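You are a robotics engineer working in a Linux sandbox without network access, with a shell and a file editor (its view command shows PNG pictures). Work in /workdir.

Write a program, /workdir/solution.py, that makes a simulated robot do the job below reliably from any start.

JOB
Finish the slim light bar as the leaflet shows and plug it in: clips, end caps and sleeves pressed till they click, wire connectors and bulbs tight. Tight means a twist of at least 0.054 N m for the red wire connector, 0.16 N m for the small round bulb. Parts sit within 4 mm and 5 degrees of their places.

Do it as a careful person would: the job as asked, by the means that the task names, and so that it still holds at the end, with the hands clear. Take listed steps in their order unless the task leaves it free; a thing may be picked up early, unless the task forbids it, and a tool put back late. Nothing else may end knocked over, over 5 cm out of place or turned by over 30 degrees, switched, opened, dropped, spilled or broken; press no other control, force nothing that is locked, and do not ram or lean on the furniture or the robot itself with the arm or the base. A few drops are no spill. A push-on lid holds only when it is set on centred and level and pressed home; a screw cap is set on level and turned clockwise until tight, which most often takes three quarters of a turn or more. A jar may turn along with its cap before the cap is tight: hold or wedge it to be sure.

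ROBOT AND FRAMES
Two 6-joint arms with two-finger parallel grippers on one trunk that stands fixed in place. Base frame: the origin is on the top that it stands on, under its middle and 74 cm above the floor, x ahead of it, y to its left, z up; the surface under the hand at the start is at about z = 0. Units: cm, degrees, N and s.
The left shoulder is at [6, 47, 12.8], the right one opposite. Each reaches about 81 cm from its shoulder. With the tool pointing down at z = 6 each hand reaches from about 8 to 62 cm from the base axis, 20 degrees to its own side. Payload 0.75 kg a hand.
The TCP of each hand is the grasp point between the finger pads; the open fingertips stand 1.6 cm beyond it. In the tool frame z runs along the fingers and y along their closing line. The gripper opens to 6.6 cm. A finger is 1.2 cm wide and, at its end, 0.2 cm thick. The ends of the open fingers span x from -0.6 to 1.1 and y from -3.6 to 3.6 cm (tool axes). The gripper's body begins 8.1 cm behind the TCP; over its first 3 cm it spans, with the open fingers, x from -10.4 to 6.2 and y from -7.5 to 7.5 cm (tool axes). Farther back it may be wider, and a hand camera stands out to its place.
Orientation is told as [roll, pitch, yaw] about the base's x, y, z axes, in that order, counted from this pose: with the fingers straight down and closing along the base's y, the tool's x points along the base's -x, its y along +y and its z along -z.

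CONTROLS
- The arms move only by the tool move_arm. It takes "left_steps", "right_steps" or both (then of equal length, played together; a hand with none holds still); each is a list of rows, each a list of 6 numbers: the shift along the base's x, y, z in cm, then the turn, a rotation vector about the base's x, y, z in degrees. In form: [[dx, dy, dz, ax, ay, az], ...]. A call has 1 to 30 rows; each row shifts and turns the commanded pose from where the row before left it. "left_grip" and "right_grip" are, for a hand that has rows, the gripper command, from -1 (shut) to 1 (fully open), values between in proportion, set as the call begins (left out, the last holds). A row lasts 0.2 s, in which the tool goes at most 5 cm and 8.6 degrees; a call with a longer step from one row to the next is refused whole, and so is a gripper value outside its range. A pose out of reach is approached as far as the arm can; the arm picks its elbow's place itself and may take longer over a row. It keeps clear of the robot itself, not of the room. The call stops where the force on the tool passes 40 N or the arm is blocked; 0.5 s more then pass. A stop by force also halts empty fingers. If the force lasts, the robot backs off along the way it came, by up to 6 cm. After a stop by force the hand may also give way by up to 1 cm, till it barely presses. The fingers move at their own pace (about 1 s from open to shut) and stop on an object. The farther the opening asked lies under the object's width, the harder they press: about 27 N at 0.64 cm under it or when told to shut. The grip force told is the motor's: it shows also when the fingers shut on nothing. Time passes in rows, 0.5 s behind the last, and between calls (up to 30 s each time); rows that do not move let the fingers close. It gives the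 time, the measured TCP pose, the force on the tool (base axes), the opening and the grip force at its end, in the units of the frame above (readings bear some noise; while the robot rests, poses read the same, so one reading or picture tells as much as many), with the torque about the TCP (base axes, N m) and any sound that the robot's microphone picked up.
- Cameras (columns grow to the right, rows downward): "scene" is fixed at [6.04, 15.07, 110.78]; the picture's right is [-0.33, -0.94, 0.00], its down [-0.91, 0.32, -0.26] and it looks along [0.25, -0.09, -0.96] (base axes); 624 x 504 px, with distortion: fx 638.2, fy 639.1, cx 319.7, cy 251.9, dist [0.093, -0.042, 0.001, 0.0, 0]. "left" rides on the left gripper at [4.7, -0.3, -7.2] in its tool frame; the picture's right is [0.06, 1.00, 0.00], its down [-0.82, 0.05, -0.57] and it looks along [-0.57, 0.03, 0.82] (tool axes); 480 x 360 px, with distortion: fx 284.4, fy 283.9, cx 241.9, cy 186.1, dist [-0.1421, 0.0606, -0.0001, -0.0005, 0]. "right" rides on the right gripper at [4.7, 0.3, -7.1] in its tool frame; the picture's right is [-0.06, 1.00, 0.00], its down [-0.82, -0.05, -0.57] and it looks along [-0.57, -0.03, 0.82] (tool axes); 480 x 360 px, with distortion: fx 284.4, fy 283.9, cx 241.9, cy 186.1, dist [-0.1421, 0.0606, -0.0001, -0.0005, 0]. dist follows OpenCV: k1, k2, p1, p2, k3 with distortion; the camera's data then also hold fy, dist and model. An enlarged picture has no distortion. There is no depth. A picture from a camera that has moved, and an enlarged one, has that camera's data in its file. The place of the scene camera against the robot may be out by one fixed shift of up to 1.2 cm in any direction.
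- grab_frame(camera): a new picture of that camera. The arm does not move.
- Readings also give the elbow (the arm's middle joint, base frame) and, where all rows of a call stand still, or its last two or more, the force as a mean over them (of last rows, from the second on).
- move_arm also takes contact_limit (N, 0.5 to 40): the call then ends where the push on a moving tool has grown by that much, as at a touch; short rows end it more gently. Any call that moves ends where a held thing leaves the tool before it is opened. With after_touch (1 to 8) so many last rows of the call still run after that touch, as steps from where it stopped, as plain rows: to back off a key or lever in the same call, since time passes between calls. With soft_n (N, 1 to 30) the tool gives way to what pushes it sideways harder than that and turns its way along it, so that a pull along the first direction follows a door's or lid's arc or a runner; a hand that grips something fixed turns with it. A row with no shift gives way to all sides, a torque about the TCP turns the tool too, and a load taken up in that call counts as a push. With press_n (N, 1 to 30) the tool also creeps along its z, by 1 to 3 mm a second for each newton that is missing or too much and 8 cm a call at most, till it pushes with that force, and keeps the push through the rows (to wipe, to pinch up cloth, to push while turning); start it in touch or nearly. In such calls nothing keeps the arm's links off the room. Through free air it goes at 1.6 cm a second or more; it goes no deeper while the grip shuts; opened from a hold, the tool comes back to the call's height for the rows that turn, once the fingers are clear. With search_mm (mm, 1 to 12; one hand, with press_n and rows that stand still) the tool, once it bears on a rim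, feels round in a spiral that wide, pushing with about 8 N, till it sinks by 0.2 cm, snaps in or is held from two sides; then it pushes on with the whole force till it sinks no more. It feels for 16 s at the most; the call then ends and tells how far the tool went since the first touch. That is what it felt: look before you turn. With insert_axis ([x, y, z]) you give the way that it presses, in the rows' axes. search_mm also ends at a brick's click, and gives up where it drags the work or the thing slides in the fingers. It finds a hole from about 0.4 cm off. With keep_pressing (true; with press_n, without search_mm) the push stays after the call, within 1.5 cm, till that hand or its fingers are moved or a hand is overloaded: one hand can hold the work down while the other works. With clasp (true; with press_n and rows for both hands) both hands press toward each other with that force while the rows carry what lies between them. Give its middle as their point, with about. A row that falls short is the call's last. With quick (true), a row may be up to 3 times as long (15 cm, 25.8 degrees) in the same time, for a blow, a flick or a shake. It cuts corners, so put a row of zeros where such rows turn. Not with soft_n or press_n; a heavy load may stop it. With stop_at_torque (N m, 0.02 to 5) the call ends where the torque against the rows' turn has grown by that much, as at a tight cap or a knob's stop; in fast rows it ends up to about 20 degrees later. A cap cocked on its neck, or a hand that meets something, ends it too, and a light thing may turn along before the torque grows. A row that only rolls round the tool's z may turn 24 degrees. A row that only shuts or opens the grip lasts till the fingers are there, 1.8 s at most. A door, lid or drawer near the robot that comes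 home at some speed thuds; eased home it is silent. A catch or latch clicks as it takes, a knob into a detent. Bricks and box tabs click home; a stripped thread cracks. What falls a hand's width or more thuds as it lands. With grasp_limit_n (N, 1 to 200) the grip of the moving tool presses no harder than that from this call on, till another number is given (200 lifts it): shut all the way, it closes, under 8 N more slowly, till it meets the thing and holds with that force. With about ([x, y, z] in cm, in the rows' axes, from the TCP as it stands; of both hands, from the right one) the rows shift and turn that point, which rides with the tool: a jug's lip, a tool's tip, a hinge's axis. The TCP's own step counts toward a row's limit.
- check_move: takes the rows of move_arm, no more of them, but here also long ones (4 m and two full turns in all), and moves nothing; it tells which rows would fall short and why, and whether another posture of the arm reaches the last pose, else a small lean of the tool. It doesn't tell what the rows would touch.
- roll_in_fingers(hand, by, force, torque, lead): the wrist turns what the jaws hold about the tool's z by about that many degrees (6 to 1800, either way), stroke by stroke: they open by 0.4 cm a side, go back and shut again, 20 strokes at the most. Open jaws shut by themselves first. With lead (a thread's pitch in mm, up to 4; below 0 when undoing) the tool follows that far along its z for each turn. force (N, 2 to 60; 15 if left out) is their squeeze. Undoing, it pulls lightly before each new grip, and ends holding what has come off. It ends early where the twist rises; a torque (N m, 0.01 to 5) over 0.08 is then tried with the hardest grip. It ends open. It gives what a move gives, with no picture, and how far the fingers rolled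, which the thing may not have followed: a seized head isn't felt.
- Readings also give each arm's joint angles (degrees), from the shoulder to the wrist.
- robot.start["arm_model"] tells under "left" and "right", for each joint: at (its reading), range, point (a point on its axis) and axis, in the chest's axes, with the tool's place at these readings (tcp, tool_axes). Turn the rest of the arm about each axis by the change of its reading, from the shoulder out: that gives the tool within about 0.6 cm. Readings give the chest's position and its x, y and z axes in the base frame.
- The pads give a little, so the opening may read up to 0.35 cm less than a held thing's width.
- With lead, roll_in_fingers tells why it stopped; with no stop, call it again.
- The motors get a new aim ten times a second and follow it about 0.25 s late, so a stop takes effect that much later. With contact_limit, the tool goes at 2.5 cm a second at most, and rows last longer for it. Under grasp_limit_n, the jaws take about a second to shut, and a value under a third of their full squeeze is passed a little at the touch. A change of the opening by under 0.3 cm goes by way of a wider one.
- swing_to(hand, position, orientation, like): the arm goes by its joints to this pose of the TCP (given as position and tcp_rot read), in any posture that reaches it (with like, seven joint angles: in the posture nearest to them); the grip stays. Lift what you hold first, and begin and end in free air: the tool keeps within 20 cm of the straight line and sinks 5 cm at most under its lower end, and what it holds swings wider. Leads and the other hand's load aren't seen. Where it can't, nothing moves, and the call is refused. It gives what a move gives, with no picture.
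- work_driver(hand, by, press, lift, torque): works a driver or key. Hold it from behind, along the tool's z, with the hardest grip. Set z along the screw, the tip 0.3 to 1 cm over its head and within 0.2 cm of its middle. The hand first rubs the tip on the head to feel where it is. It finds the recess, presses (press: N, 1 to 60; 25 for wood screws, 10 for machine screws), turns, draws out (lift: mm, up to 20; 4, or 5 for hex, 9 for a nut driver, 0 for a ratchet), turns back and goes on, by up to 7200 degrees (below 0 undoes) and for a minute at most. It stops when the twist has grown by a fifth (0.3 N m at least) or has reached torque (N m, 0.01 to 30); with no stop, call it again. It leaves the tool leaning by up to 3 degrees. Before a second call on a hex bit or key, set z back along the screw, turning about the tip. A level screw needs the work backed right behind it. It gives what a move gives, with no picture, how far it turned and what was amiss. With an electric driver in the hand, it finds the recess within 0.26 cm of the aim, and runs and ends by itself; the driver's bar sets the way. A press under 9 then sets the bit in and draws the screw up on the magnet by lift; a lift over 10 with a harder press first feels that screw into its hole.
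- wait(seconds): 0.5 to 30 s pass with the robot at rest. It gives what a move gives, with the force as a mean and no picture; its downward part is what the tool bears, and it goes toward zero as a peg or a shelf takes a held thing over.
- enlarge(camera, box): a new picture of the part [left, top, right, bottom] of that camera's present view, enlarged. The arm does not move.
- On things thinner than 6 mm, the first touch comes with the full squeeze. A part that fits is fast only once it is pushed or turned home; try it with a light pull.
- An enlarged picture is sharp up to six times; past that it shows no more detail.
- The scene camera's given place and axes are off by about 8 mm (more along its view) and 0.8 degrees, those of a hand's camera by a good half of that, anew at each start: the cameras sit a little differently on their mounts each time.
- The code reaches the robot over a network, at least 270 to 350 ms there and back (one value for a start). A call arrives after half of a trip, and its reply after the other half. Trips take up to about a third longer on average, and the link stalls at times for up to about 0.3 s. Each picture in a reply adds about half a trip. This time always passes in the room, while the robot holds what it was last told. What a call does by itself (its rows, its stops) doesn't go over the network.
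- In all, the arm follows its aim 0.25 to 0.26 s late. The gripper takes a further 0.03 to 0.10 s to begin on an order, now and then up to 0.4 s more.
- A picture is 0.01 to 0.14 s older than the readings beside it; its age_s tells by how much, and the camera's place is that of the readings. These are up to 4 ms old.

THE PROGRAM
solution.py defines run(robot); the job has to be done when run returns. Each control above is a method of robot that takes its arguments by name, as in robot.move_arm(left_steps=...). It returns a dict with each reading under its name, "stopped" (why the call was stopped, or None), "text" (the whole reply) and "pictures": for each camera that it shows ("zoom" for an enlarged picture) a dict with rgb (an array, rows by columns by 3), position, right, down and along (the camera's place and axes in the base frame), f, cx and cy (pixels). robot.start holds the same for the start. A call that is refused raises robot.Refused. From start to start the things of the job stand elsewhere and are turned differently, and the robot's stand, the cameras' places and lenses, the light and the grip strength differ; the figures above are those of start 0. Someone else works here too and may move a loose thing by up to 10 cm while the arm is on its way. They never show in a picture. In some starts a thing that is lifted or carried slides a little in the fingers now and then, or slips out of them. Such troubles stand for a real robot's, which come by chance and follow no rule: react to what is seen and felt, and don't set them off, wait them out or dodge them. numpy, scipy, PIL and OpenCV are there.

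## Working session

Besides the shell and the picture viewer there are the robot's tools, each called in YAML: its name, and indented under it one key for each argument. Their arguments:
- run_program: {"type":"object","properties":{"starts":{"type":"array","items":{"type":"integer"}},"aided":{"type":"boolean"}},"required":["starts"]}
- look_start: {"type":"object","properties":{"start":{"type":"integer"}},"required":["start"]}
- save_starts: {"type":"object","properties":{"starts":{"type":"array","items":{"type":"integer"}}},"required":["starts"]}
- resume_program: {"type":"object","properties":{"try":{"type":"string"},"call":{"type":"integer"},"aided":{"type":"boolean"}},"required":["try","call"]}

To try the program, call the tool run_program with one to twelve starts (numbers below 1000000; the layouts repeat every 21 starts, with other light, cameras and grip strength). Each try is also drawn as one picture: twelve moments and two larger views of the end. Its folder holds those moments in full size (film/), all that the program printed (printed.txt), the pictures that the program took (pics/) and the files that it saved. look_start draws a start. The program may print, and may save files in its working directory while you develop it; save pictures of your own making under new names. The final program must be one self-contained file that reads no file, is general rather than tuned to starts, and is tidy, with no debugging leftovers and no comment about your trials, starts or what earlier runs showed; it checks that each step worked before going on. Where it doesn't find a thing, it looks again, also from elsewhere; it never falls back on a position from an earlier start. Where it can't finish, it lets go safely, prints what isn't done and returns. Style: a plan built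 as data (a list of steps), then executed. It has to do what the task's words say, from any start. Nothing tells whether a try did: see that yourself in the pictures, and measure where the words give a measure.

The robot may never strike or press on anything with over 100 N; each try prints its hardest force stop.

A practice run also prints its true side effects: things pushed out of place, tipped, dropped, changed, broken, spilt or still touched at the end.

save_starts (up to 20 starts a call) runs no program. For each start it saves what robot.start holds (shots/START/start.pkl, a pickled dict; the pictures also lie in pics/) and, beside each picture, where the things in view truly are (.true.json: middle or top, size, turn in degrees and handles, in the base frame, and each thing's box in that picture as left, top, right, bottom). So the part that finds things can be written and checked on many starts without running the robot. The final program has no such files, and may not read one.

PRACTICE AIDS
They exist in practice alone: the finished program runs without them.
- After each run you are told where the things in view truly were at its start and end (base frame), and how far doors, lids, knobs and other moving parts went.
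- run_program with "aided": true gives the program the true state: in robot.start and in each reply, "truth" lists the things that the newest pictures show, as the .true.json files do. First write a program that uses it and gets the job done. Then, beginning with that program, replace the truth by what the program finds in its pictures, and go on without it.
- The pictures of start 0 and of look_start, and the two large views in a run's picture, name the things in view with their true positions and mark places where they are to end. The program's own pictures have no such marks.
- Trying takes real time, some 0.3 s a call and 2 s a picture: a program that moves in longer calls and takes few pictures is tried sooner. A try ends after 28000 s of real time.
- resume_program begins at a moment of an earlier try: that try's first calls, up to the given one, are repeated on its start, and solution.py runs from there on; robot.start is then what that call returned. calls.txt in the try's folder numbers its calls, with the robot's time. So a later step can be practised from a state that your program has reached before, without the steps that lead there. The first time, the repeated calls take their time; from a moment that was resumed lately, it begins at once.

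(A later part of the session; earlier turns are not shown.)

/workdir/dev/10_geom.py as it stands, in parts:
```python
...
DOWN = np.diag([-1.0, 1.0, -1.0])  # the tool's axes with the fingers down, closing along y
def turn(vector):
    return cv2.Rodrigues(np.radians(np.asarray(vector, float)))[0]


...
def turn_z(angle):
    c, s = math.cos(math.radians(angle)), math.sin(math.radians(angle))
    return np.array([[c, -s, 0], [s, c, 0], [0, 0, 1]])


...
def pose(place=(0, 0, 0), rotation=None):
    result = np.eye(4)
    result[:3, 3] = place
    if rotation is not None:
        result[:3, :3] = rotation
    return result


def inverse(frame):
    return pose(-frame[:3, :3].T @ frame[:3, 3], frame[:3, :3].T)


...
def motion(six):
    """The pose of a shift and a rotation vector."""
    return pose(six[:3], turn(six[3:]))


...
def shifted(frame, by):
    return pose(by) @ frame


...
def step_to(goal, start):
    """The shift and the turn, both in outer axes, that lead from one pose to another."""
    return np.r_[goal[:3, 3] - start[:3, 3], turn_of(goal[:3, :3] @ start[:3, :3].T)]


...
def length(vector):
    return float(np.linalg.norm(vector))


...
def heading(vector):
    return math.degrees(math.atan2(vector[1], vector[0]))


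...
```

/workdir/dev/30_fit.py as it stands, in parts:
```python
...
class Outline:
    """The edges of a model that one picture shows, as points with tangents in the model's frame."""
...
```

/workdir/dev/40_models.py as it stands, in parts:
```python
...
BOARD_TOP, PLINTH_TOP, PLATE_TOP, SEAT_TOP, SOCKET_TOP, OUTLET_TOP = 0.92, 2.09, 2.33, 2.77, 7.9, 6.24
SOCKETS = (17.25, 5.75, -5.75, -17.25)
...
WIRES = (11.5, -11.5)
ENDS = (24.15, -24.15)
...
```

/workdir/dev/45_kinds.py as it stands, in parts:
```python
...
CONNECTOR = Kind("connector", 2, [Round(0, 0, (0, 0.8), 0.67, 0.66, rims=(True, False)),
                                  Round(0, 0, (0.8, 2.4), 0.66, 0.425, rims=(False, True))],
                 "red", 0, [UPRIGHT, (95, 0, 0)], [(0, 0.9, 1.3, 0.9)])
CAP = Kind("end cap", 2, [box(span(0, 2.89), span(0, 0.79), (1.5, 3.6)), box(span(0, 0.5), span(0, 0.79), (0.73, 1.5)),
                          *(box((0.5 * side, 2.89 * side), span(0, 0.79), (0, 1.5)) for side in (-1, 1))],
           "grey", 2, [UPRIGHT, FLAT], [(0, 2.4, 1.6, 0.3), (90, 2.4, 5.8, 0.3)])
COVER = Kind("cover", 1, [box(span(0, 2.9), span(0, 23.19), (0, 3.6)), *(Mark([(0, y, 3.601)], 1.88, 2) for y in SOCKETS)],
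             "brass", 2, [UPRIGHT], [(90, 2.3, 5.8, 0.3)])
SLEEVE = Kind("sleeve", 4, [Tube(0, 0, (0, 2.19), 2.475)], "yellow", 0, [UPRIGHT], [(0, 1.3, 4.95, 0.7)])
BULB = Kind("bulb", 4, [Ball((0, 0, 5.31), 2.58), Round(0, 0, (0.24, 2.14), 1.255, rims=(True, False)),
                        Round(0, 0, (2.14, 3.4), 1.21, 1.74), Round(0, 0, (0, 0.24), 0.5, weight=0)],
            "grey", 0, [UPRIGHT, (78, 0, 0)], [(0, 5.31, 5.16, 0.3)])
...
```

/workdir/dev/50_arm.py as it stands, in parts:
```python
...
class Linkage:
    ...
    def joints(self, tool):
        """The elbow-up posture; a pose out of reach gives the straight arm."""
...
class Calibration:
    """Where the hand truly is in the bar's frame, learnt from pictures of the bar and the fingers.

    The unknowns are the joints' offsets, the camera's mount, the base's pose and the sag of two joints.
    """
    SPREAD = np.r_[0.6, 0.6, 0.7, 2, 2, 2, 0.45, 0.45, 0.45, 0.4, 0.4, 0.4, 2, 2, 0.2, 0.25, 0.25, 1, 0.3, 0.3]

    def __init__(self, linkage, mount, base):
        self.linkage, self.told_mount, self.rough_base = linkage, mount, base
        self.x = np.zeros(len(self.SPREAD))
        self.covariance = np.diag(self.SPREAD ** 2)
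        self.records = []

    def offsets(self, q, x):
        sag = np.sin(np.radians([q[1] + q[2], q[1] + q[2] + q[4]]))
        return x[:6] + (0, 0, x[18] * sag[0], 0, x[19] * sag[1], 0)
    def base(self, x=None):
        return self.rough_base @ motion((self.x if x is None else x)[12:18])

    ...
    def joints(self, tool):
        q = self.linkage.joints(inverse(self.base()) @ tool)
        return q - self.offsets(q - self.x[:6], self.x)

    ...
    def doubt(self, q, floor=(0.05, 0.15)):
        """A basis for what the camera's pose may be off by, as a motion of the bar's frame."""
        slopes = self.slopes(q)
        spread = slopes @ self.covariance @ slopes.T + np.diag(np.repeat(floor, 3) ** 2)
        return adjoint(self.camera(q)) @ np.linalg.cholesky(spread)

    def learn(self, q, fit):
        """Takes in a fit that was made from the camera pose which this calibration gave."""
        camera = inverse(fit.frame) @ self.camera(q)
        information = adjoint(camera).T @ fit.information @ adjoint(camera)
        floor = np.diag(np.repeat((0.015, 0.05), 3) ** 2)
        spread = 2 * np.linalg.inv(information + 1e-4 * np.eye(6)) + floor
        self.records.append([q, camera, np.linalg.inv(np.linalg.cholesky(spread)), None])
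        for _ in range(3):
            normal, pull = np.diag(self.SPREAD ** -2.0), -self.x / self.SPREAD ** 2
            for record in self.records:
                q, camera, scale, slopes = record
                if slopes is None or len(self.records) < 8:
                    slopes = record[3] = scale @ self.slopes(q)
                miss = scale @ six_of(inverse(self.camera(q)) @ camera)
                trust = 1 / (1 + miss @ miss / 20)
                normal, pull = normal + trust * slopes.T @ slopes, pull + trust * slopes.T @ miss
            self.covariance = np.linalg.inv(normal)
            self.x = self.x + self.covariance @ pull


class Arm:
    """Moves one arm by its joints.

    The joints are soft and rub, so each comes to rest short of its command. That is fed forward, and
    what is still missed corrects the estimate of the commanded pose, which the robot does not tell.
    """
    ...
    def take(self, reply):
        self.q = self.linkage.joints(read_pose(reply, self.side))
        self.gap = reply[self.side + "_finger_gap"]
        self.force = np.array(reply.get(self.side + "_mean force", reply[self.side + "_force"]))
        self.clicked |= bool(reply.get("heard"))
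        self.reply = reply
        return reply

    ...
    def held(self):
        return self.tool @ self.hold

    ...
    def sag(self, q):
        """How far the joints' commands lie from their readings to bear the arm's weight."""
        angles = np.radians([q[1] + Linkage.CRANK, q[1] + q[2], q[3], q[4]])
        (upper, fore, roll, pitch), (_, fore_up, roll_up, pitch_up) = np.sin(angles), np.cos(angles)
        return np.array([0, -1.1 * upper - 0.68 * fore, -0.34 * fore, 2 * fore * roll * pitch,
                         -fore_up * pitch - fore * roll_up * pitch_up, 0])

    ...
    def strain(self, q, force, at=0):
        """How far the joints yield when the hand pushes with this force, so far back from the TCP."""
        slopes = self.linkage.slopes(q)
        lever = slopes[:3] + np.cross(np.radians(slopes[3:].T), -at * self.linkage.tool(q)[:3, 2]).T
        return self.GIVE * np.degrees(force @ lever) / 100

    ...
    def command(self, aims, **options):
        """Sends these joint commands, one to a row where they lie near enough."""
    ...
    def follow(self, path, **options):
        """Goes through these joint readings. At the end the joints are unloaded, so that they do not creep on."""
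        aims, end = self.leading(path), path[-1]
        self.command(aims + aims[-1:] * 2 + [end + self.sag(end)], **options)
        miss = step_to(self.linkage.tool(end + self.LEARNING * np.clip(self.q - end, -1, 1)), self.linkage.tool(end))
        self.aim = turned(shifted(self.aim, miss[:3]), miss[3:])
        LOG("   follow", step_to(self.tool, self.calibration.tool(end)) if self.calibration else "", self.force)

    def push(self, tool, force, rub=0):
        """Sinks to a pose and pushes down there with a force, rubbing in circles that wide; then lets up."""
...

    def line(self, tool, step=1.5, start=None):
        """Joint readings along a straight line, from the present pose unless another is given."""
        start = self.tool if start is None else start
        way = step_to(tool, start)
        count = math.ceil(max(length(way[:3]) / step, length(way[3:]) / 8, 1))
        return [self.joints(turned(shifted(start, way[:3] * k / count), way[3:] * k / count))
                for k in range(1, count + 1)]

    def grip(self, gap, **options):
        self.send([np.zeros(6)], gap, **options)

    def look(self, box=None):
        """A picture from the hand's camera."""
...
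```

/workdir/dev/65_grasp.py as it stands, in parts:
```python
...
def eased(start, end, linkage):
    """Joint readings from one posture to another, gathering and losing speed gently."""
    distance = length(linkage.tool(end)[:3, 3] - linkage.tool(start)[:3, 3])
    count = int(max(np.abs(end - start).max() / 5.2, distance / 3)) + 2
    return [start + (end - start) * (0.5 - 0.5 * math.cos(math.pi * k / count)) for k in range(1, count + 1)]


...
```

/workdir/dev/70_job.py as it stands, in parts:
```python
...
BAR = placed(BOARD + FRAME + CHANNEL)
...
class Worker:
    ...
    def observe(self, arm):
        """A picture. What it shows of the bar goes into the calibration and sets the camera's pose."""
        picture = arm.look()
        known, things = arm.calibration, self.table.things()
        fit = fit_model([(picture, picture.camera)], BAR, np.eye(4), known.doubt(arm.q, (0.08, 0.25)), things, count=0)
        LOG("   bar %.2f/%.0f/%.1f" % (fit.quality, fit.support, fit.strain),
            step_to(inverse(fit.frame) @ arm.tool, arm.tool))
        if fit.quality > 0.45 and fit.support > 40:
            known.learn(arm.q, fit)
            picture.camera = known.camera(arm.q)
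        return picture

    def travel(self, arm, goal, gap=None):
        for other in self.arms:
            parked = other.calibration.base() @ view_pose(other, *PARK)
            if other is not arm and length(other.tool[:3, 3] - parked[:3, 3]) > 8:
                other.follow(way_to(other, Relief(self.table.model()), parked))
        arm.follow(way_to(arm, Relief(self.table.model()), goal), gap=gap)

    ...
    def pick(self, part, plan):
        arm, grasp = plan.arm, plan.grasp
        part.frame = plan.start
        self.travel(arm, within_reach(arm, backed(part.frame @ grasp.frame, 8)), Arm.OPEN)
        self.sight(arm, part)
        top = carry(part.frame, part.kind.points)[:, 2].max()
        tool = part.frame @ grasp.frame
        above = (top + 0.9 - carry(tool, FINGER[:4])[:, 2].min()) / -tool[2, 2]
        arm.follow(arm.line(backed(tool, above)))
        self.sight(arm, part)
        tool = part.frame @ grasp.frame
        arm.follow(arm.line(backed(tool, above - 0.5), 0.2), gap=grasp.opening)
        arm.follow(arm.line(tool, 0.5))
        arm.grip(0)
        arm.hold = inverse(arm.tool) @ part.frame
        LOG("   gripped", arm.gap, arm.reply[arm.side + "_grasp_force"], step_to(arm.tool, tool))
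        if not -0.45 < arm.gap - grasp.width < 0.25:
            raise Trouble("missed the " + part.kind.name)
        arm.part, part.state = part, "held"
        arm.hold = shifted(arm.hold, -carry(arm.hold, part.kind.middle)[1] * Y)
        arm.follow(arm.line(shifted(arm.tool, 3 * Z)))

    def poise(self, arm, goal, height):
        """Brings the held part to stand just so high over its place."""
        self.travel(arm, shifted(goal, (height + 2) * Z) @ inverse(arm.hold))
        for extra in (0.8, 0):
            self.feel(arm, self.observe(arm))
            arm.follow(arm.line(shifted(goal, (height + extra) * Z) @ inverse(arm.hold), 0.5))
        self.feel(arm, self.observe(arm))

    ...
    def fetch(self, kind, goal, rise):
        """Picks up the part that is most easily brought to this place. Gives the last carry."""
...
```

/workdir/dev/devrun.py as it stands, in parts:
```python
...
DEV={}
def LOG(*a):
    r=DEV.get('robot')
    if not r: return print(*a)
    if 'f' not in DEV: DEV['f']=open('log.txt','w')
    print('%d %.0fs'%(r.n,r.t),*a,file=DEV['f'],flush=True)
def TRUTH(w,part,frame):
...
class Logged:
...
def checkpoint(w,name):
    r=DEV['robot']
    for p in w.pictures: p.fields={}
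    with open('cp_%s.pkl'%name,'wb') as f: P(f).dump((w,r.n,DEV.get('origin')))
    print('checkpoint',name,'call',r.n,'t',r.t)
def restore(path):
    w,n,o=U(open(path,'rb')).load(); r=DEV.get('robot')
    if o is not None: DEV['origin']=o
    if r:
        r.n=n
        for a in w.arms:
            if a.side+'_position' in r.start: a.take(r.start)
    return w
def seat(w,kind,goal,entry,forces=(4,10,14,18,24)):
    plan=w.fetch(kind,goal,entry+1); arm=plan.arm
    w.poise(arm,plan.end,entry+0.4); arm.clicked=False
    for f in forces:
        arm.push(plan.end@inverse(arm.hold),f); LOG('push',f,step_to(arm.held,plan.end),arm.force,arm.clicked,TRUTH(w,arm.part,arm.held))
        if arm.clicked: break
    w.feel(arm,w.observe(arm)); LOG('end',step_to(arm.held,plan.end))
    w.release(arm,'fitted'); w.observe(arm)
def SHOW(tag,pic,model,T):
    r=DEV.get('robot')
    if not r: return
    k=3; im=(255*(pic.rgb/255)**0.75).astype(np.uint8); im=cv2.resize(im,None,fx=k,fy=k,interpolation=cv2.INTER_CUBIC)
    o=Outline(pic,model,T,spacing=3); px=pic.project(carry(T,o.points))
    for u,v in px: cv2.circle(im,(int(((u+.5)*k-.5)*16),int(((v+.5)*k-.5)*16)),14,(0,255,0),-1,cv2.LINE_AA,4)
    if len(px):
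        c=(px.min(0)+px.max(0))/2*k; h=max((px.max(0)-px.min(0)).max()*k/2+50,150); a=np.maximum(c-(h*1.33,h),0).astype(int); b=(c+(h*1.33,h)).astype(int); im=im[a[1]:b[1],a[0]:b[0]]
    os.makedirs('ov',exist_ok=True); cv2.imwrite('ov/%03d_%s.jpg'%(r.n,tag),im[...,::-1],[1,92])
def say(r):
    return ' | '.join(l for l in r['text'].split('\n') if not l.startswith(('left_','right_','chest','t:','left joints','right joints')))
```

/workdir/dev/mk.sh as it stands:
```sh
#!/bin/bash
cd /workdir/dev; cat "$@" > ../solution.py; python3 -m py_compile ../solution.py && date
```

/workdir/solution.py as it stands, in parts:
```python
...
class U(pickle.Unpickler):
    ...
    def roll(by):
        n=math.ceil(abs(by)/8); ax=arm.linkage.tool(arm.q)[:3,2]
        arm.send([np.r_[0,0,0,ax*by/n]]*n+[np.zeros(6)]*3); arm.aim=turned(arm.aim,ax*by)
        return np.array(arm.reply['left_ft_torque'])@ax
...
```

resume_program:
  try: "021_start0"
  call: 128
  aided: true

```text
start 0: the program crashed; ended at 432 s after 70 calls; force stops 0; side effects: none; picture: runs/024_start0/film.png
truly, at the start (base frame, cm): brass cover middle [22.2, 0.8, 2.2], turned 91.0 degrees; yellow cord clip middle [18.5, 34.2, 1.0], turned 158.0 degrees; red wire connector middle [15.9, 13.4, 1.2], turned -175.0 degrees; black end cap middle [42.7, 33.4, 2.7], turned 101.0 degrees; yellow cord clip middle [30.3, 26.0, 1.9], turned -90.0 degrees; red wire connector middle [29.8, 23.0, 2.1], turned 94.0 degrees; brass sleeve middle [48.2, -7.4, 2.0], turned -109.0 degrees; small round bulb middle [43.3, 40.5, 4.0], turned -109.0 degrees; brass sleeve middle [45.8, -15.2, 2.0], turned -90.0 degrees; small round bulb middle [48.0, 23.2, 4.9], turned -160.0 degrees; brass sleeve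 middle [45.8, -23.5, 2.0], turned -90.0 degrees; small round bulb middle [46.7, 14.3, 4.9], turned 106.0 degrees; brass sleeve middle [45.8, -31.8, 2.0], turned -90.0 degrees; small round bulb middle [49.2, 5.2, 4.9], turned -11.0 degrees; light bar plug middle [23.6, -32.9, 1.7], turned 180.0 degrees; light bar kit board middle [36.3, -3.5, 1.2], turned -90.0 degrees
truly, at the end (base frame, cm): brass cover middle [22.2, 0.8, 2.2], turned 91.0 degrees; yellow cord clip middle [35.9, -1.6, 3.3], turned 89.0 degrees; red wire connector middle [15.9, 13.4, 1.2], turned -175.0 degrees; black end cap middle [42.7, 33.4, 2.7], turned 101.0 degrees; yellow cord clip middle [35.8, -22.8, 3.3], turned -90.0 degrees; red wire connector middle [35.9, 9.9, 4.2], turned 51.0 degrees; black end cap middle [50.4, -37.6, 2.7], turned 65.0 degrees; brass sleeve middle [48.2, -7.4, 2.0], turned -109.0 degrees; small round bulb middle [43.3, 40.5, 4.0], turned -109.0 degrees; brass sleeve middle [45.8, -15.2, 2.0], turned -90.0 degrees; small round bulb middle [48.0, 23.2, 4.9], turned -160.0 degrees; brass sleeve middle [45.8, -23.5, 2.0], turned -90.0 degrees; small round bulb middle [46.7, 14.3, 4.9], turned 106.0 degrees; brass sleeve middle [45.8, -31.8, 2.0], turned -90.0 degrees; small round bulb middle [49.2, 5.2, 4.9], turned -11.0 degrees; light bar plug middle [23.6, -32.9, 1.7], turned 180.0 degrees
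Traceback (most recent call last):
  File "solution.py", line 1508, in run
    ts.append(roll(24))
              ~~~~^^^^
  File "solution.py", line 1503, in roll
    arm.send([np.r_[0,0,0,ax*by/n]]*n+[np.zeros(6)]*3); arm.aim=turned(arm.aim,ax*by)
    ~~~~~~~~^^^^^^^^^^^^^^^^^^^^^^^^^^^^^^^^^^^^^^^^^^
  File "solution.py", line 793, in send
    raise Trouble("the arm was stopped: " + self.reply["stopped"])
<run_path>.Trouble: the arm was stopped: stopped in row 6 (left hand): the held thing left the tool; the commanded pose is now the measured one
```

```bash
cd /workdir/runs/024_start0; cat log.txt | cut -c1-300
```

```text
129 295s push [ 0.04 -0.05  0.01 -0.06 -0.12 -0.02] [-51.19  28.51  82.84  -0.17  68.27   8.38] true-est [-0.03  0.05 -0.01] yaw 51.0/-60.0 tilt 1.0/0.1
133 301s    [-0.01  0.04 -0.  ] 82.0 1.23 [-0.05 -0.03  0.01] true-est [ 0.02  0.03 -0.01] yaw -18.0/-131.9 tilt 0.0/1.5
137 308s    [-0.01 -0.02 -0.07] 155.0 1.23 [-0.01  0.03  0.02] true-est [-0.05 -0.05 -0.12] yaw -90.0/156.0 tilt 1.0/2.9
137 308s [-0.01  0.04 -0.   -0.01 -0.02 -0.07] 
138 308s true-est [-0.05 -0.05 -0.12] yaw -90.0/156.0 tilt 1.0/2.9
143 325s free 0.024042215591700455 -0.036160950709842724 0.009595126507201644
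144 325s true-est [-0.03  0.31 -0.74] yaw -89.0/56.1 tilt 0.0/4.1
149 334s    [-0.02 -0.03 -0.04] -33.0 1.09 [-0.24  0.06  0.67] true-est [ 0.12 -0.02 -0.76] yaw -167.0/-15.9 tilt 0.0/6.1
153 341s    [-0.01 -0.05 -0.06] 39.0 1.07 [-0.04  0.19  0.61] true-est [-0.01 -0.14 -0.7 ] yaw 119.0/-87.9 tilt 1.0/7.4
157 348s    [-0.02 -0.02 -0.  ] 112.0 1.06 [0.16 0.09 0.62] true-est [-0.33 -0.05 -0.81] yaw 46.0/-159.6 tilt 0.0/8.3
158 350s [-0.02 -0.03 -0.04 -0.01 -0.05 -0.06 -0.02 -0.02 -0.   -0.06] 
159 350s true-est [-0.35  0.04 -0.81] yaw 23.0/176.5 tilt 0.0/8.5
164 367s free 0.028990374378399894 -0.019715669837411857 -0.031281459797815096
165 367s true-est [-0.07  0.32 -0.88] yaw 23.0/75.8 tilt 0.0/9.7
170 376s    [-0.06 -0.03 -0.01] -52.0 1.09 [-0.3  -0.03  0.69] true-est [ 0.09  0.11 -0.87] yaw -47.0/4.6 tilt 0.0/11.1
174 383s    [-0.05 -0.06 -0.03] 20.0 1.09 [-0.19  0.2   0.67] true-est [-0.05 -0.21 -0.94] yaw -119.0/-68.7 tilt 0.0/12.7
178 390s    [-0.02 -0.01 -0.05] 93.0 1.1 [0.03 0.15 0.58] true-est [-0.31 -0.16 -0.84] yaw 174.0/-138.9 tilt 0.0/14.0
180 394s [-0.06 -0.03 -0.01 -0.05 -0.06 -0.03 -0.02 -0.01 -0.05 -0.04 -0.07] 
181 394s true-est [-0.33  0.06 -0.82] yaw 130.0/172.6 tilt 0.0/13.9
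186 411s free -0.007494103031980316 -0.05914194721892943 -0.04866073328062321
187 411s true-est [-0.01  0.22 -0.91] yaw 130.0/71.7 tilt 0.0/15.5
192 420s    [-0.06 -0.02 -0.09] -48.0 1.08 [-0.45 -0.02  0.7 ] true-est [ 0.13  0.05 -1.05] yaw 67.0/1.1 tilt 0.0/16.6
196 427s    [-0.07 -0.13 -0.19] 24.0 0.88 [-0.41  0.69  0.86] true-est [ 0.15 -0.65 -1.19] yaw 51.0/-72.6 tilt 1.0/19.1
198 432s       >> move_arm {'stopped': 'stopped in row 6 (left hand): the held thing left the tool; the commanded pose is now the measured one'}
```

```bash
cd /workdir/dev; python3 - <<'EOF'
s=open('50_arm.py').read()
j=s.index('    def line(self, tool')
new='''    def roll(self, tool, start, end, force=0):
        """Turns the wrist from one reading to another at this pose, pushing down. Gives the twist against it."""
        q = self.joints(tool)
        q = q + self.sag(q) + self.strain(q, -force * Z)
        angles = np.linspace(start, end, math.ceil(abs(end - start) / 8.3) + 1)
        self.command([np.r_[q[:5], angle] for angle in [*angles, end, end]])
        return -np.array(self.reply[self.side + "_ft_torque"]) @ self.linkage.tool(self.q)[:3, 2]

'''
open('50_arm.py','w').write(s[:j]+new+s[j:])
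EOF
cat > e12.py <<'EOF'
def run(robot):
    robot=Logged(robot); w=restore('/workdir/runs/021_start0/cp_conn.pkl'); arm=w.arms[0]
    goal=pose((0,WIRES[0],3.4),turn_z(heading(arm.held[:,0])))
    arm.push(goal@inverse(arm.hold),2); LOG('push',step_to(arm.held,goal),arm.q,TRUTH(w,arm.part,arm.held))
    for stroke in range(4):
        tool=pose((0,WIRES[0],max(3.4-0.15*stroke,3.1)+1.8),DOWN)
        arm.grip(2.2); arm.roll(tool,arm.q[5],-150); 
        q=arm.joints(tool); q[5]=-150; arm.follow([q]); arm.grip(0,grasp_limit_n=8); LOG('grip',arm.gap,arm.reply['left_grasp_force'],step_to(arm.tool,tool)[:3])
        for a in range(-150,150,60):
            t=[arm.roll(tool,a,a+30,6),arm.roll(tool,a+30,a+60,6)]; arm.look()
            tr=[x for x in robot.truth if 'connector' in x['name'] and abs(x['centre'][0]-35.8)<1][0]
            LOG('  ',a+60,np.array(t),arm.gap,step_to(arm.tool,tool)[:3],tr['centre'],tr['yaw'],arm.reply.get('heard'))
    LOG(tr)
EOF
./mk.sh [0-9]*.py devrun.py e12.py
```

```text
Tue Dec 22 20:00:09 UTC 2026
```

resume_program:
  try: "021_start0"
  call: 128
  aided: true

```text
start 0: the program crashed; ended at 451 s after 76 calls; force stops 0; side effects: none; picture: runs/025_start0/film.png
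truly, at the start (base frame, cm): brass cover middle [22.2, 0.8, 2.2], turned 91.0 degrees; yellow cord clip middle [18.5, 34.2, 1.0], turned 158.0 degrees; red wire connector middle [15.9, 13.4, 1.2], turned -175.0 degrees; black end cap middle [42.7, 33.4, 2.7], turned 101.0 degrees; yellow cord clip middle [30.3, 26.0, 1.9], turned -90.0 degrees; red wire connector middle [29.8, 23.0, 2.1], turned 94.0 degrees; brass sleeve middle [48.2, -7.4, 2.0], turned -109.0 degrees; small round bulb middle [43.3, 40.5, 4.0], turned -109.0 degrees; brass sleeve middle [45.8, -15.2, 2.0], turned -90.0 degrees; small round bulb middle [48.0, 23.2, 4.9], turned -160.0 degrees; brass sleeve middle [45.8, -23.5, 2.0], turned -90.0 degrees; small round bulb middle [46.7, 14.3, 4.9], turned 106.0 degrees; brass sleeve middle [45.8, -31.8, 2.0], turned -90.0 degrees; small round bulb middle [49.2, 5.2, 4.9], turned -11.0 degrees; light bar plug middle [23.6, -32.9, 1.7], turned 180.0 degrees; light bar kit board middle [36.3, -3.5, 1.2], turned -90.0 degrees
truly, at the end (base frame, cm): brass cover middle [22.2, 0.8, 2.2], turned 91.0 degrees; yellow cord clip middle [35.8, -1.5, 3.3], turned 89.0 degrees; red wire connector middle [15.9, 13.4, 1.2], turned -175.0 degrees; black end cap middle [42.7, 33.4, 2.7], turned 101.0 degrees; yellow cord clip middle [35.8, -22.7, 3.3], turned -90.0 degrees; red wire connector middle [35.8, 10.0, 4.2], turned 51.0 degrees; black end cap middle [50.4, -37.6, 2.7], turned 65.0 degrees; brass sleeve middle [48.2, -7.4, 2.0], turned -109.0 degrees; small round bulb middle [43.3, 40.5, 4.0], turned -109.0 degrees; brass sleeve middle [45.8, -15.2, 2.0], turned -90.0 degrees; small round bulb middle [48.0, 23.2, 4.9], turned -160.0 degrees; brass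 sleeve middle [45.8, -23.5, 2.0], turned -90.0 degrees; small round bulb middle [46.7, 14.3, 4.9], turned 106.0 degrees; brass sleeve middle [45.8, -31.8, 2.0], turned -90.0 degrees; small round bulb middle [49.2, 5.2, 4.9], turned -11.0 degrees; light bar plug middle [23.6, -32.9, 1.7], turned 180.0 degrees
Traceback (most recent call last):
  File "solution.py", line 1514, in run
    t=[arm.roll(tool,a,a+30,6),arm.roll(tool,a+30,a+60,6)]; arm.look()
                               ~~~~~~~~^^^^^^^^^^^^^^^^^^
  File "solution.py", line 841, in roll
    self.command([np.r_[q[:5], angle] for angle in [*angles, end, end]])
    ~~~~~~~~~~~~^^^^^^^^^^^^^^^^^^^^^^^^^^^^^^^^^^^^^^^^^^^^^^^^^^^^^^^^
  File "solution.py", line 805, in command
    self.send(rows[first:first + 30], **options)
    ~~~~~~~~~^^^^^^^^^^^^^^^^^^^^^^^^^^^^^^^^^^^
  File "solution.py", line 793, in send
    raise Trouble("the arm was stopped: " + self.reply["stopped"])
<run_path>.Trouble: the arm was stopped: stopped in row 7 (left hand): the held thing left the tool; the commanded pose is now the measured one
```

```bash
cd /workdir/runs/025_start0; cat log.txt | cut -c1-400
```

```text
129 295s push [ 0.03 -0.03  0.01 -0.06 -0.12 -0.02] [-51.18  28.47  82.91  -0.17  68.24   8.38] true-est [-0.02  0.03 -0.01] yaw 51.0/-60.0 tilt 1.0/0.1
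132 303s    follow [ 0.04  0.    0.05  0.2   0.12 -0.11] [-0.6 -0.2 -0.4]
133 305s grip 1.34 7.7 [ 0.04 -0.03  0.06]
136 310s    -90 [-0.    0.02] 1.34 [ 0.01 -0.01 -0.07] [35.8, 10.0, 4.6] -6.0 None
139 315s    -30 [0.01 0.1 ] 1.34 [ 0.03  0.01 -0.15] [35.8, 10.0, 4.6] -64.0 None
142 320s    30 [0.02 0.06] 1.3 [-0.    0.09 -0.29] [35.8, 10.0, 4.5] -109.0 None
145 325s    90 [0. 0.] 1.29 [ 0.09  0.06 -0.34] [35.8, 10.0, 4.5] -163.0 None
148 330s    150 [0.07 0.06] 1.29 [ 0.06 -0.01 -0.36] [35.8, 10.0, 4.5] 136.0 None
152 344s    follow [-0.   -0.   -0.12  0.18  0.22 -0.21] [ 0.   1.9 -1.7]
153 346s grip 1.32 7.3 [ 0.03 -0.   -0.1 ]
156 350s    -90 [0.08 0.08] 1.32 [-0.01  0.01 -0.19] [35.8, 10.0, 4.4] 77.0 None
159 356s    -30 [0.03 0.1 ] 1.31 [-0.01  0.04 -0.23] [35.8, 10.0, 4.4] 14.0 None
162 361s    30 [ 0.01 -0.01] 1.31 [ 0.01  0.05 -0.28] [35.8, 10.0, 4.4] -46.0 None
165 366s    90 [-0.03  0.08] 1.31 [ 0.02  0.04 -0.33] [35.8, 10.0, 4.3] -106.0 None
168 371s    150 [ 0.01 -0.03] 1.35 [ 0.01  0.03 -0.36] [35.8, 10.0, 4.3] -168.0 None
172 385s    follow [ 0.04 -0.   -0.09 -0.09 -0.03 -0.02] [ 4.  -4.9  0.3]
173 387s grip 1.36 7.2 [ 0.01 -0.02 -0.09]
176 391s    -90 [0.06 0.04] 1.35 [-0.03  0.02 -0.13] [35.8, 10.0, 4.3] 137.0 None
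179 396s    -30 [0.11 0.  ] 1.33 [-0.03  0.06 -0.17] [35.8, 10.0, 4.2] 79.0 None
182 402s    30 [0.06 0.02] 1.34 [-0.    0.11 -0.23] [35.8, 10.0, 4.2] 57.0 None
185 407s    90 [ 0.07 -0.  ] 1.23 [ 0.36  0.32 -0.26] [35.8, 10.0, 4.2] 57.0 None
188 413s    150 [0.13 0.11] 0.65 [ 0.81 -0.22 -0.19] [35.7, 10.1, 4.2] 57.0 None
192 427s    follow [ 0.06 -0.05 -0.08  0.01 -0.01 -0.22] [ 3.  -3.7 -1.6]
193 429s grip 1.35 6.7 [-0.04 -0.08 -0.08]
196 433s    -90 [0.11 0.03] 1.26 [-0.23 -0.08 -0.17] [35.7, 10.1, 4.2] 57.0 None
199 440s    -30 [0.09 0.12] 1.02 [-0.62  0.28 -0.26] [35.8, 10.0, 4.2] 57.0 None
202 445s    30 [0.12 0.03] 0.61 [-0.12  0.96 -0.33] [35.8, 10.0, 4.2] 51.0 None
204 451s       >> move_arm {'stopped': 'stopped in row 7 (left hand): the held thing left the tool; the commanded pose is now the measured one'}
```

```bash
cd /workdir/dev; cat > e13.py <<'EOF'
def run(robot):
    robot=Logged(robot); w=restore('/workdir/runs/021_start0/cp_conn.pkl'); arm=w.arms[0]
    tool=pose((0,WIRES[0],9),DOWN); q=arm.joints(tool); q[5]=-100; arm.follow(eased(arm.q,q,arm.linkage))
    LOG('rest',np.array([arm.roll(tool,-100,-100) for k in range(10)]))
    LOG('wait',np.array([robot.wait(seconds=2)['left_ft_torque'][2] for k in range(6)]))
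    for rep in range(2):
        LOG('fwd',np.array([arm.roll(tool,a,a+8) for a in range(-100,100,8)]))
        arm.roll(tool,100,-100)
    for lim in (0.03,0.045,0.06,0.08):
        arm.roll(tool,arm.q[5],-150); out=[]
        while arm.q[5]<120 and len(out)<8:
            ax=arm.linkage.tool(arm.q)[:3,2]; q=arm.joints(tool); q=q+arm.sag(q)
            try: arm.command([np.r_[q[:5],a] for a in np.arange(arm.q[5],150,8.3)][:29],stop_at_torque=lim)
            except Trouble: pass
            out.append(round(arm.q[5]))
        LOG(lim,out,say(arm.reply))
EOF
./mk.sh [0-9]*.py devrun.py e13.py
```

```text
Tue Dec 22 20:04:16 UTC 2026
```

resume_program:
  try: "021_start0"
  call: 128

```text
start 0: the program ran to its end; ended at 517 s after 84 calls; force stops 0; side effects: vb nut1 is still touched; picture: runs/026_start0/film.png
truly, at the start (base frame, cm): brass cover middle [22.2, 0.8, 2.2], turned 91.0 degrees; yellow cord clip middle [18.5, 34.2, 1.0], turned 158.0 degrees; red wire connector middle [15.9, 13.4, 1.2], turned -175.0 degrees; black end cap middle [42.7, 33.4, 2.7], turned 101.0 degrees; yellow cord clip middle [30.3, 26.0, 1.9], turned -90.0 degrees; red wire connector middle [29.8, 23.0, 2.1], turned 94.0 degrees; brass sleeve middle [48.2, -7.4, 2.0], turned -109.0 degrees; small round bulb middle [43.3, 40.5, 4.0], turned -109.0 degrees; brass sleeve middle [45.8, -15.2, 2.0], turned -90.0 degrees; small round bulb middle [48.0, 23.2, 4.9], turned -160.0 degrees; brass sleeve middle [45.8, -23.5, 2.0], turned -90.0 degrees; small round bulb middle [46.7, 14.3, 4.9], turned 106.0 degrees; brass sleeve middle [45.8, -31.8, 2.0], turned -90.0 degrees; small round bulb middle [49.2, 5.2, 4.9], turned -11.0 degrees; light bar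 plug middle [23.6, -32.9, 1.7], turned 180.0 degrees; light bar kit board middle [36.3, -3.5, 1.2], turned -90.0 degrees
truly, at the end (base frame, cm): brass cover middle [22.2, 0.8, 2.2], turned 91.0 degrees; yellow cord clip middle [35.8, -1.5, 3.3], turned 89.0 degrees; red wire connector middle [15.9, 13.4, 1.2], turned -175.0 degrees; black end cap middle [42.7, 33.4, 2.7], turned 101.0 degrees; yellow cord clip middle [35.8, -22.7, 3.3], turned -90.0 degrees; red wire connector middle [35.8, 10.0, 8.5], turned -82.0 degrees; black end cap middle [50.4, -37.6, 2.7], turned 65.0 degrees; brass sleeve middle [48.2, -7.4, 2.0], turned -109.0 degrees; small round bulb middle [43.3, 40.5, 4.0], turned -109.0 degrees; brass sleeve middle [45.8, -15.2, 2.0], turned -90.0 degrees; small round bulb middle [48.0, 23.2, 4.9], turned -160.0 degrees; brass sleeve middle [45.8, -23.5, 2.0], turned -90.0 degrees; small round bulb middle [46.7, 14.3, 4.9], turned 106.0 degrees; brass sleeve middle [45.8, -31.8, 2.0], turned -90.0 degrees; small round bulb middle [49.2, 5.2, 4.9], turned -11.0 degrees; light bar plug middle [23.6, -32.9, 1.7], turned 180.0 degrees
```

```bash
cd /workdir/runs/026_start0; grep -v ">>" log.txt | cut -c1-400; grep ">>" log.txt | head -3
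```

```text
129 298s    follow [ 0.1  -0.05  0.06  0.07  0.05 -0.03] [ 0.2  0.4 -0.5]
139 312s rest [-0.03 -0.01 -0.02  0.03 -0.04 -0.02 -0.03  0.   -0.02 -0.03]
145 330s wait [ 0.01 -0.01 -0.02  0.01  0.    0.  ]
170 372s fwd [ 0.04  0.03 -0.02  0.03  0.01 -0.01  0.03 -0.    0.01  0.03  0.07  0.    0.09  0.04 -0.    0.   -0.03  0.    0.06  0.    0.01 -0.04 -0.02  0.01  0.  ]
196 421s fwd [ 0.02  0.1   0.04  0.06  0.01  0.11  0.06  0.09  0.06  0.05  0.03  0.04  0.05  0.02  0.03  0.08  0.06 -0.    0.02  0.01  0.02  0.03  0.01  0.02 -0.02]
200 445s 0.03 [83, 149] 
204 470s 0.045 [84, 150] 
208 494s 0.06 [84, 142] 
212 516s 0.08 [84, 143] 
```

```bash
cd /workdir/dev; python3 - <<'EOF'
s=open('50_arm.py').read()
i=s.index('    def roll(self'); j=s.index('    def line(self, tool')
new='''    def roll(self, tool, end, force=0, **options):
        """Turns the wrist to this reading with the hand at this pose, pushing down with a force."""
        q = self.joints(tool)
        q = q + self.sag(q) + self.strain(q, -force * Z)
        angles = np.linspace(self.q[5], end, math.ceil(abs(end - self.q[5]) / 8.4) + 1)
        self.command([np.r_[q[:5], angle] for angle in angles], **options)

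    def twist(self):
        """The mean torque against a clockwise turn."""
        self.take(self.robot.wait(seconds=2))
        return -np.array(self.reply[self.side + "_ft_torque"]) @ self.linkage.tool(self.q)[:3, 2]

'''
s=s[:i]+new+s[j:]
open('50_arm.py','w').write(s)
s=open('70_job.py').read()
s=s.replace("        arm.grip(0)\n        arm.hold = inverse","        arm.grip(0, grasp_limit_n=200)\n        arm.hold = inverse")
open('70_job.py','w').write(s)
s=open('devrun.py').read()
s+='''def near(name,y):
    return min([x for x in DEV['robot'].truth if name in x['name'] and 'centre' in x] or [dict(centre=[0,0,0],yaw=0)],key=lambda x:length(np.subtract(x['centre'][:2],(DEV['origin'][0],DEV['origin'][1]+y))))
'''
open('devrun.py','w').write(s)
EOF
cat > e12.py <<'EOF'
def strokes(w,arm,kind,y,top,squeeze,stop,tight,pitch,travel):
    _,height,width,depth=kind.grips[0]; robot=arm.robot
    for stroke in range(9):
        tool=pose((0,y,top-min(stroke*pitch*0.65,travel)+height+depth),DOWN)
        arm.grip(min(width+0.9,6.6)); arm.roll(tool,-118)
        q=arm.joints(tool); q[5]=-118; arm.follow([q]); arm.grip(0,grasp_limit_n=squeeze); LOG('grip',arm.gap,arm.reply[arm.side+'_grasp_force'],step_to(arm.tool,tool)[:3])
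        stopped=False
        try: arm.roll(tool,118,7,stop_at_torque=stop)
        except Trouble: stopped=True
        t=arm.twist(); arm.look(); tr=near(kind.name,y); LOG('stroke',arm.q[5].round(),round(t,3),arm.gap,step_to(arm.tool,tool)[:3],tr['centre'],tr['yaw'])
        if stopped:
            for k in range(2):
                arm.roll(tool,arm.q[5]+6,5); t=arm.twist(); arm.look(); tr=near(kind.name,y); LOG('test',arm.q[5].round(),round(t,3),arm.gap,step_to(arm.tool,tool)[:3],tr['centre'],tr['yaw'])
            if t>tight: break
    LOG(tr); arm.grip(min(width+0.9,6.6)); arm.follow(arm.line(shifted(arm.tool,5*Z))); arm.part.state='fitted'; arm.part.frame=pose((0,y,top-travel)); arm.part=None
def run(robot):
    robot=Logged(robot); w=restore('/workdir/runs/021_start0/cp_conn.pkl'); arm=w.arms[0]
    goal=pose((0,WIRES[0],3.4),turn_z(heading(arm.held[:,0])))
    arm.push(goal@inverse(arm.hold),2); LOG('push',step_to(arm.held,goal),arm.q,TRUTH(w,arm.part,arm.held))
    strokes(w,arm,CONNECTOR,WIRES[0],3.4,15,0.06,0.075,0.2,0.35)
    checkpoint(w,'c1')
    goal=pose((0,SOCKETS[0],6.3)); plan=w.fetch(BULB,goal,3); arm=plan.arm; w.poise(arm,plan.end,2.0)
    for f in (1,4):
        arm.push(plan.end@inverse(arm.hold),f); LOG('push',f,step_to(arm.held,plan.end),arm.force,TRUTH(w,arm.part,arm.held))
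    checkpoint(w,'b1')
    strokes(w,arm,BULB,SOCKETS[0],arm.held[2,3],12,0.18,0.2,0.3,0.8)
EOF
./mk.sh [0-9]*.py devrun.py e12.py
```

```text
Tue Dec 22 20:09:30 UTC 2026
```

resume_program:
  try: "021_start0"
  call: 128
  aided: true

```text
start 0: the program ran to its end; ended at 714 s after 138 calls; force stops 0; side effects: none; picture: runs/027_start0/film.png
truly, at the start (base frame, cm): brass cover middle [22.2, 0.8, 2.2], turned 91.0 degrees; yellow cord clip middle [18.5, 34.2, 1.0], turned 158.0 degrees; red wire connector middle [15.9, 13.4, 1.2], turned -175.0 degrees; black end cap middle [42.7, 33.4, 2.7], turned 101.0 degrees; yellow cord clip middle [30.3, 26.0, 1.9], turned -90.0 degrees; red wire connector middle [29.8, 23.0, 2.1], turned 94.0 degrees; brass sleeve middle [48.2, -7.4, 2.0], turned -109.0 degrees; small round bulb middle [43.3, 40.5, 4.0], turned -109.0 degrees; brass sleeve middle [45.8, -15.2, 2.0], turned -90.0 degrees; small round bulb middle [48.0, 23.2, 4.9], turned -160.0 degrees; brass sleeve middle [45.8, -23.5, 2.0], turned -90.0 degrees; small round bulb middle [46.7, 14.3, 4.9], turned 106.0 degrees; brass sleeve middle [45.8, -31.8, 2.0], turned -90.0 degrees; small round bulb middle [49.2, 5.2, 4.9], turned -11.0 degrees; light bar plug middle [23.6, -32.9, 1.7], turned 180.0 degrees; light bar kit board middle [36.3, -3.5, 1.2], turned -90.0 degrees
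truly, at the end (base frame, cm): brass cover middle [22.1, 0.8, 2.2], turned 91.0 degrees; yellow cord clip middle [35.5, -1.4, 3.3], turned 89.0 degrees; red wire connector middle [15.9, 13.4, 1.2], turned -175.0 degrees; black end cap middle [42.6, 33.5, 2.7], turned 101.0 degrees; yellow cord clip middle [35.6, -22.6, 3.3], turned -90.0 degrees; black end cap middle [50.3, -37.5, 2.7], turned 65.0 degrees; brass sleeve middle [48.1, -7.3, 2.0], turned -109.0 degrees; small round bulb middle [35.5, 15.9, 9.4], turned -152.0 degrees; brass sleeve middle [45.7, -15.1, 2.0], turned -90.0 degrees; small round bulb middle [47.9, 23.3, 4.9], turned -160.0 degrees; brass sleeve middle [45.7, -23.4, 2.0], turned -90.0 degrees; brass sleeve middle [45.7, -31.7, 2.0], turned -90.0 degrees; small round bulb middle [49.1, 5.3, 4.9], turned -11.0 degrees; light bar plug middle [23.6, -32.9, 1.7], turned -180.0 degrees; light bar kit board middle [36.2, -3.5, 1.2], turned -90.0 degrees; yellow t-shirt middle [30.0, -57.8, 3.5], its own corners (two of the hem, then the upper outer ends) [[27.4, -53.6, 0.1], [31.1, -57.6, 0.1], [27.3, -69.1, 0.1], [26.4, -60.8, 0.1]], the middle of its top edge [27.9, -61.0, 5.8], 16% lying open
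checkpoint c1 call 178 t 442.7
checkpoint b1 call 195 t 482.5
```

```bash
cd /workdir/runs/027_start0; grep -v "follow\|   bar" log.txt | cut -c1-300
```

```text
129 295s push [ 0.03 -0.03  0.01 -0.06 -0.12 -0.02] [-51.18  28.47  82.91  -0.17  68.24   8.38] true-est [-0.02  0.03 -0.01] yaw 51.0/-60.0 tilt 1.0/0.1
133 304s grip 1.27 12.7 [0.02 0.03 0.04]
136 314s stroke 118.0 0.06 1.24 [ 0.02  0.02 -0.07] [35.8, 10.0, 4.5] 169.0
140 327s grip 1.26 13.1 [-0.02 -0.13 -0.04]
143 340s stroke 118.0 0.062 1.25 [ 0.16  0.02 -0.21] [35.8, 10.0, 4.4] -55.0
147 353s grip 1.3 16.3 [-0.01 -0.07 -0.06]
150 366s stroke 118.0 0.033 1.24 [ 0.12  0.02 -0.2 ] [35.8, 10.0, 4.2] 77.0
154 378s grip 1.27 15.6 [ 0.02 -0.01  0.01]
155 388s       >> move_arm {'stopped': 'stopped in row 28 (left hand): the held thing left the tool; the commanded pose is now the measured one'}
157 391s stroke 80.0 -0.008 0.01 [ 0.92  1.07 -0.16] [35.8, 10.0, 4.2] 51.0
160 396s test 85.0 0.0 0.01 [ 0.89  0.99 -0.19] [35.8, 10.0, 4.2] 51.0
163 400s test 91.0 0.05 0.01 [ 0.96  0.93 -0.19] [35.7, 9.9, 4.2] 51.0
167 413s grip 1.31 15.8 [ 0.02  0.06 -0.52]
168 425s       >> move_arm {'stopped': 'stopped in row 30 (left hand): the held thing left the tool; the commanded pose is now the measured one'}
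170 428s stroke 116.0 0.024 0.0 [ 1.36  0.43 -0.26] [35.7, 10.0, 4.2] 52.0
173 432s test 122.0 0.079 0.0 [ 1.26  0.4  -0.31] [35.6, 10.0, 4.2] 52.0
176 437s test 127.0 0.152 0.0 [ 1.25  0.4  -0.32] [35.6, 10.0, 4.2] 52.0
176 437s {'name': 'red wire connector', 'centre': [35.6, 10.0, 4.2], 'size': [1.4, 1.4, 2.4], 'yaw': 52.0, 'tilt': 3, 'foot_top_z': [3.0, 5.5]}
178 443s route bulb [ 7.58 42.04  4.55] [(np.float64(0.027958514928875633), ('left', array([  0.  ,   0.  ,   5.61,   0.  , 180.  ,   0.  ])))]
181 453s    sight 0.70 [-0.02 -0.01 -0.01  0.   -0.   -0.  ] true-est [-0.06 -0.03  0.08] yaw -109.0/-15.0 tilt 0.0/0.1
183 456s    sight 0.69 [-0.01 -0.04  0.01  0.   -0.    0.  ] true-est [-0.05  0.01  0.07] yaw -109.0/-15.0 tilt 0.0/0.1
186 464s    gripped 4.95 26.7 [-0.02  0.12 -0.19  0.19  0.31  0.83]
189 470s    feel 0.63/35/0.7 [-0.04 -0.01 -0.02 -0.04 -0.82  0.01] true-est [-0.07  0.06  0.02] yaw -138.0/-44.4 tilt 0.0/0.6
191 473s    feel 0.69/38/0.2 [-0.01 -0.01 -0.01  0.04 -0.27  0.  ] true-est [-0.08  0.03  0.02] yaw -138.0/-44.9 tilt 1.0/0.5
193 476s    feel 0.72/38/0.1 [-0.02 -0.   -0.    0.01 -0.15 -0.  ] true-est [-0.07  0.01 -0.02] yaw -138.0/-44.8 tilt 1.0/0.1
194 480s push 1 [-0.17  0.   -0.08  0.21  0.26  0.14] [-1.2 -0.3 -1.2] true-est [-0.05  0.06 -0.06] yaw -138.0/-44.9 tilt 0.0/0.3
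195 482s push 4 [-0.12  0.   -0.08  0.21  0.26  0.04] [-4.2  4.6 -5.1] true-est [0.   0.06 0.04] yaw -138.0/-45.0 tilt 0.0/0.3
199 492s grip 4.96 9.7 [ 0.07 -0.02 -0.23]
200 500s       >> move_arm {'stopped': 'stopped in row 21 (left hand): the torque grew by the amount asked; the commanded pose is now the measured one'}
202 502s stroke 39.0 -0.068 4.9 [-0.14  0.02 -0.58] [35.6, 15.8, 10.0] 66.0
205 507s test 44.0 0.034 4.9 [-0.14  0.03 -0.59] [35.6, 15.8, 10.0] 60.0
208 512s test 49.0 0.054 4.9 [-0.14  0.03 -0.6 ] [35.6, 15.8, 10.0] 55.0
212 524s grip 5.03 10.0 [-0.11  0.   -0.02]
215 533s stroke 118.0 0.053 5.03 [-0.14  0.02 -0.26] [35.6, 15.8, 9.8] -180.0
219 547s grip 5.05 10.6 [-0.15 -0.02 -0.02]
222 559s stroke 117.0 0.088 5.03 [-0.08  0.03 -0.29] [35.6, 15.8, 9.5] -53.0
226 572s grip 5.02 10.9 [-0.11  0.01 -0.07]
229 584s stroke 116.0 0.5 4.39 [ 1.13  0.6  -0.61] [35.3, 15.8, 9.5] -152.0
233 596s grip 5.05 10.0 [-0.23  0.05 -0.07]
236 608s stroke 116.0 0.385 4.74 [ 0.3   0.26 -0.77] [35.5, 15.8, 9.4] -152.0
240 621s grip 5.02 10.2 [-0.21  0.09 -0.09]
243 633s stroke 117.0 0.524 4.77 [ 0.22  0.26 -0.75] [35.5, 15.8, 9.4] -152.0
247 646s grip 5.03 10.7 [-0.25  0.06 -0.01]
250 658s stroke 116.0 0.374 4.8 [ 0.19  0.21 -0.7 ] [35.5, 15.8, 9.4] -152.0
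254 670s grip 4.99 10.2 [-0.22  0.16 -0.11]
257 682s stroke 117.0 0.363 4.78 [ 0.1   0.23 -0.68] [35.5, 15.9, 9.4] -152.0
261 695s grip 5.05 10.3 [-0.26  0.06 -0.1 ]
264 708s stroke 116.0 0.468 4.78 [ 0.5   0.36 -0.62] [35.5, 15.9, 9.4] -152.0
264 708s {'name': 'small round bulb', 'centre': [35.5, 15.9, 9.4], 'size': [5.2, 5.2, 7.9], 'yaw': -152.0, 'tilt': 0, 'foot_top_z': [5.5, 13.4]}
```

```bash
cd /workdir/dev; python3 - <<'EOF'
s=open('50_arm.py').read()
s=s.replace('''    SPREAD = np.r_[0.6, 0.6, 0.7, 2, 2, 2, 0.45, 0.45, 0.45, 0.4, 0.4, 0.4, 2, 2, 0.2, 0.25, 0.25, 1, 0.3, 0.3]
''','''    SPREAD = np.r_[0.6, 0.6, 0.7, 2, 2, 2, 0.45, 0.45, 0.45, 0.4, 0.4, 0.4, 2, 2, 0.2, 0.25, 0.25, 1, 0.3, 0.3]
    local = np.eye(4)  # what the last picture added to that; it holds near where that was taken
''')
s=s.replace("        return self.rough_base @ motion(","        return self.local @ self.rough_base @ motion(")
s=s.replace('''        floor = np.diag(np.repeat((0.015, 0.05), 3) ** 2)
''','''        floor = np.diag(np.repeat((0.015, 0.05), 3) ** 2)
        self.local = np.eye(4)
''')
s=s.replace('''            self.x = self.x + self.covariance @ pull
''','''            self.x = self.x + self.covariance @ pull

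    def anchor(self, q, fit):
        """Learns from a fit of the bar, and goes wholly by it from now on."""
        camera = inverse(fit.frame) @ self.camera(q)
        self.learn(q, fit)
        self.local = camera @ inverse(self.camera(q))
''')
open('50_arm.py','w').write(s)
s=open('70_job.py').read()
s=s.replace('''            known.learn(arm.q, fit)
            picture.camera''','''            known.anchor(arm.q, fit)
            picture.camera''')
s=s.replace('''        for other in self.arms:
            parked''','''        for other in self.arms:
            other.calibration.local = np.eye(4)
            parked''')
s=s.replace('''known.doubt(arm.q, (0.08, 0.25)), things, count=0)''','''known.doubt(arm.q, (0.08, 0.2)), things, count=0)''')
s=s.replace('''        if fit.quality > 0.45 and fit.support > 40:''','''        SHOW("bar", picture, BAR, inverse(picture.camera) @ fit.frame, things)
        if fit.quality > 0.45 and fit.support > 40:''')
open('70_job.py','w').write(s)
s=open('devrun.py').read()
s=s.replace("def SHOW(tag,pic,model,T):","def SHOW(tag,pic,model,T,others=()):").replace("o=Outline(pic,model,T,spacing=3); px","o=Outline(pic,model,T,others,spacing=3); px")
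s=s.replace("    r=DEV.get('robot')\n    if not r: return\n    k=3","    r=DEV.get('robot')\n    if not r: return\n    k=2 if tag=='bar' else 3")
open('devrun.py','w').write(s)
EOF
cat > e14.py <<'EOF'
def run(robot):
    robot=Logged(robot); w=restore('/workdir/runs/021_start0/cp_clips.pkl')
    for y in ENDS: seat(w,CAP,pose((0,y,PLATE_TOP)),1.0)
    checkpoint(w,'caps')
    seat(w,COVER,pose((0,0,PLATE_TOP)),SOCKET_TOP-PLATE_TOP,(3,10,16))
    checkpoint(w,'cover')
    seat(w,SLEEVE,pose((0,SOCKETS[3],5.93)),2.0)
    checkpoint(w,'sleeve')
EOF
./mk.sh [0-9]*.py devrun.py e14.py
```

```text
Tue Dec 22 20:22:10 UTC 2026
```

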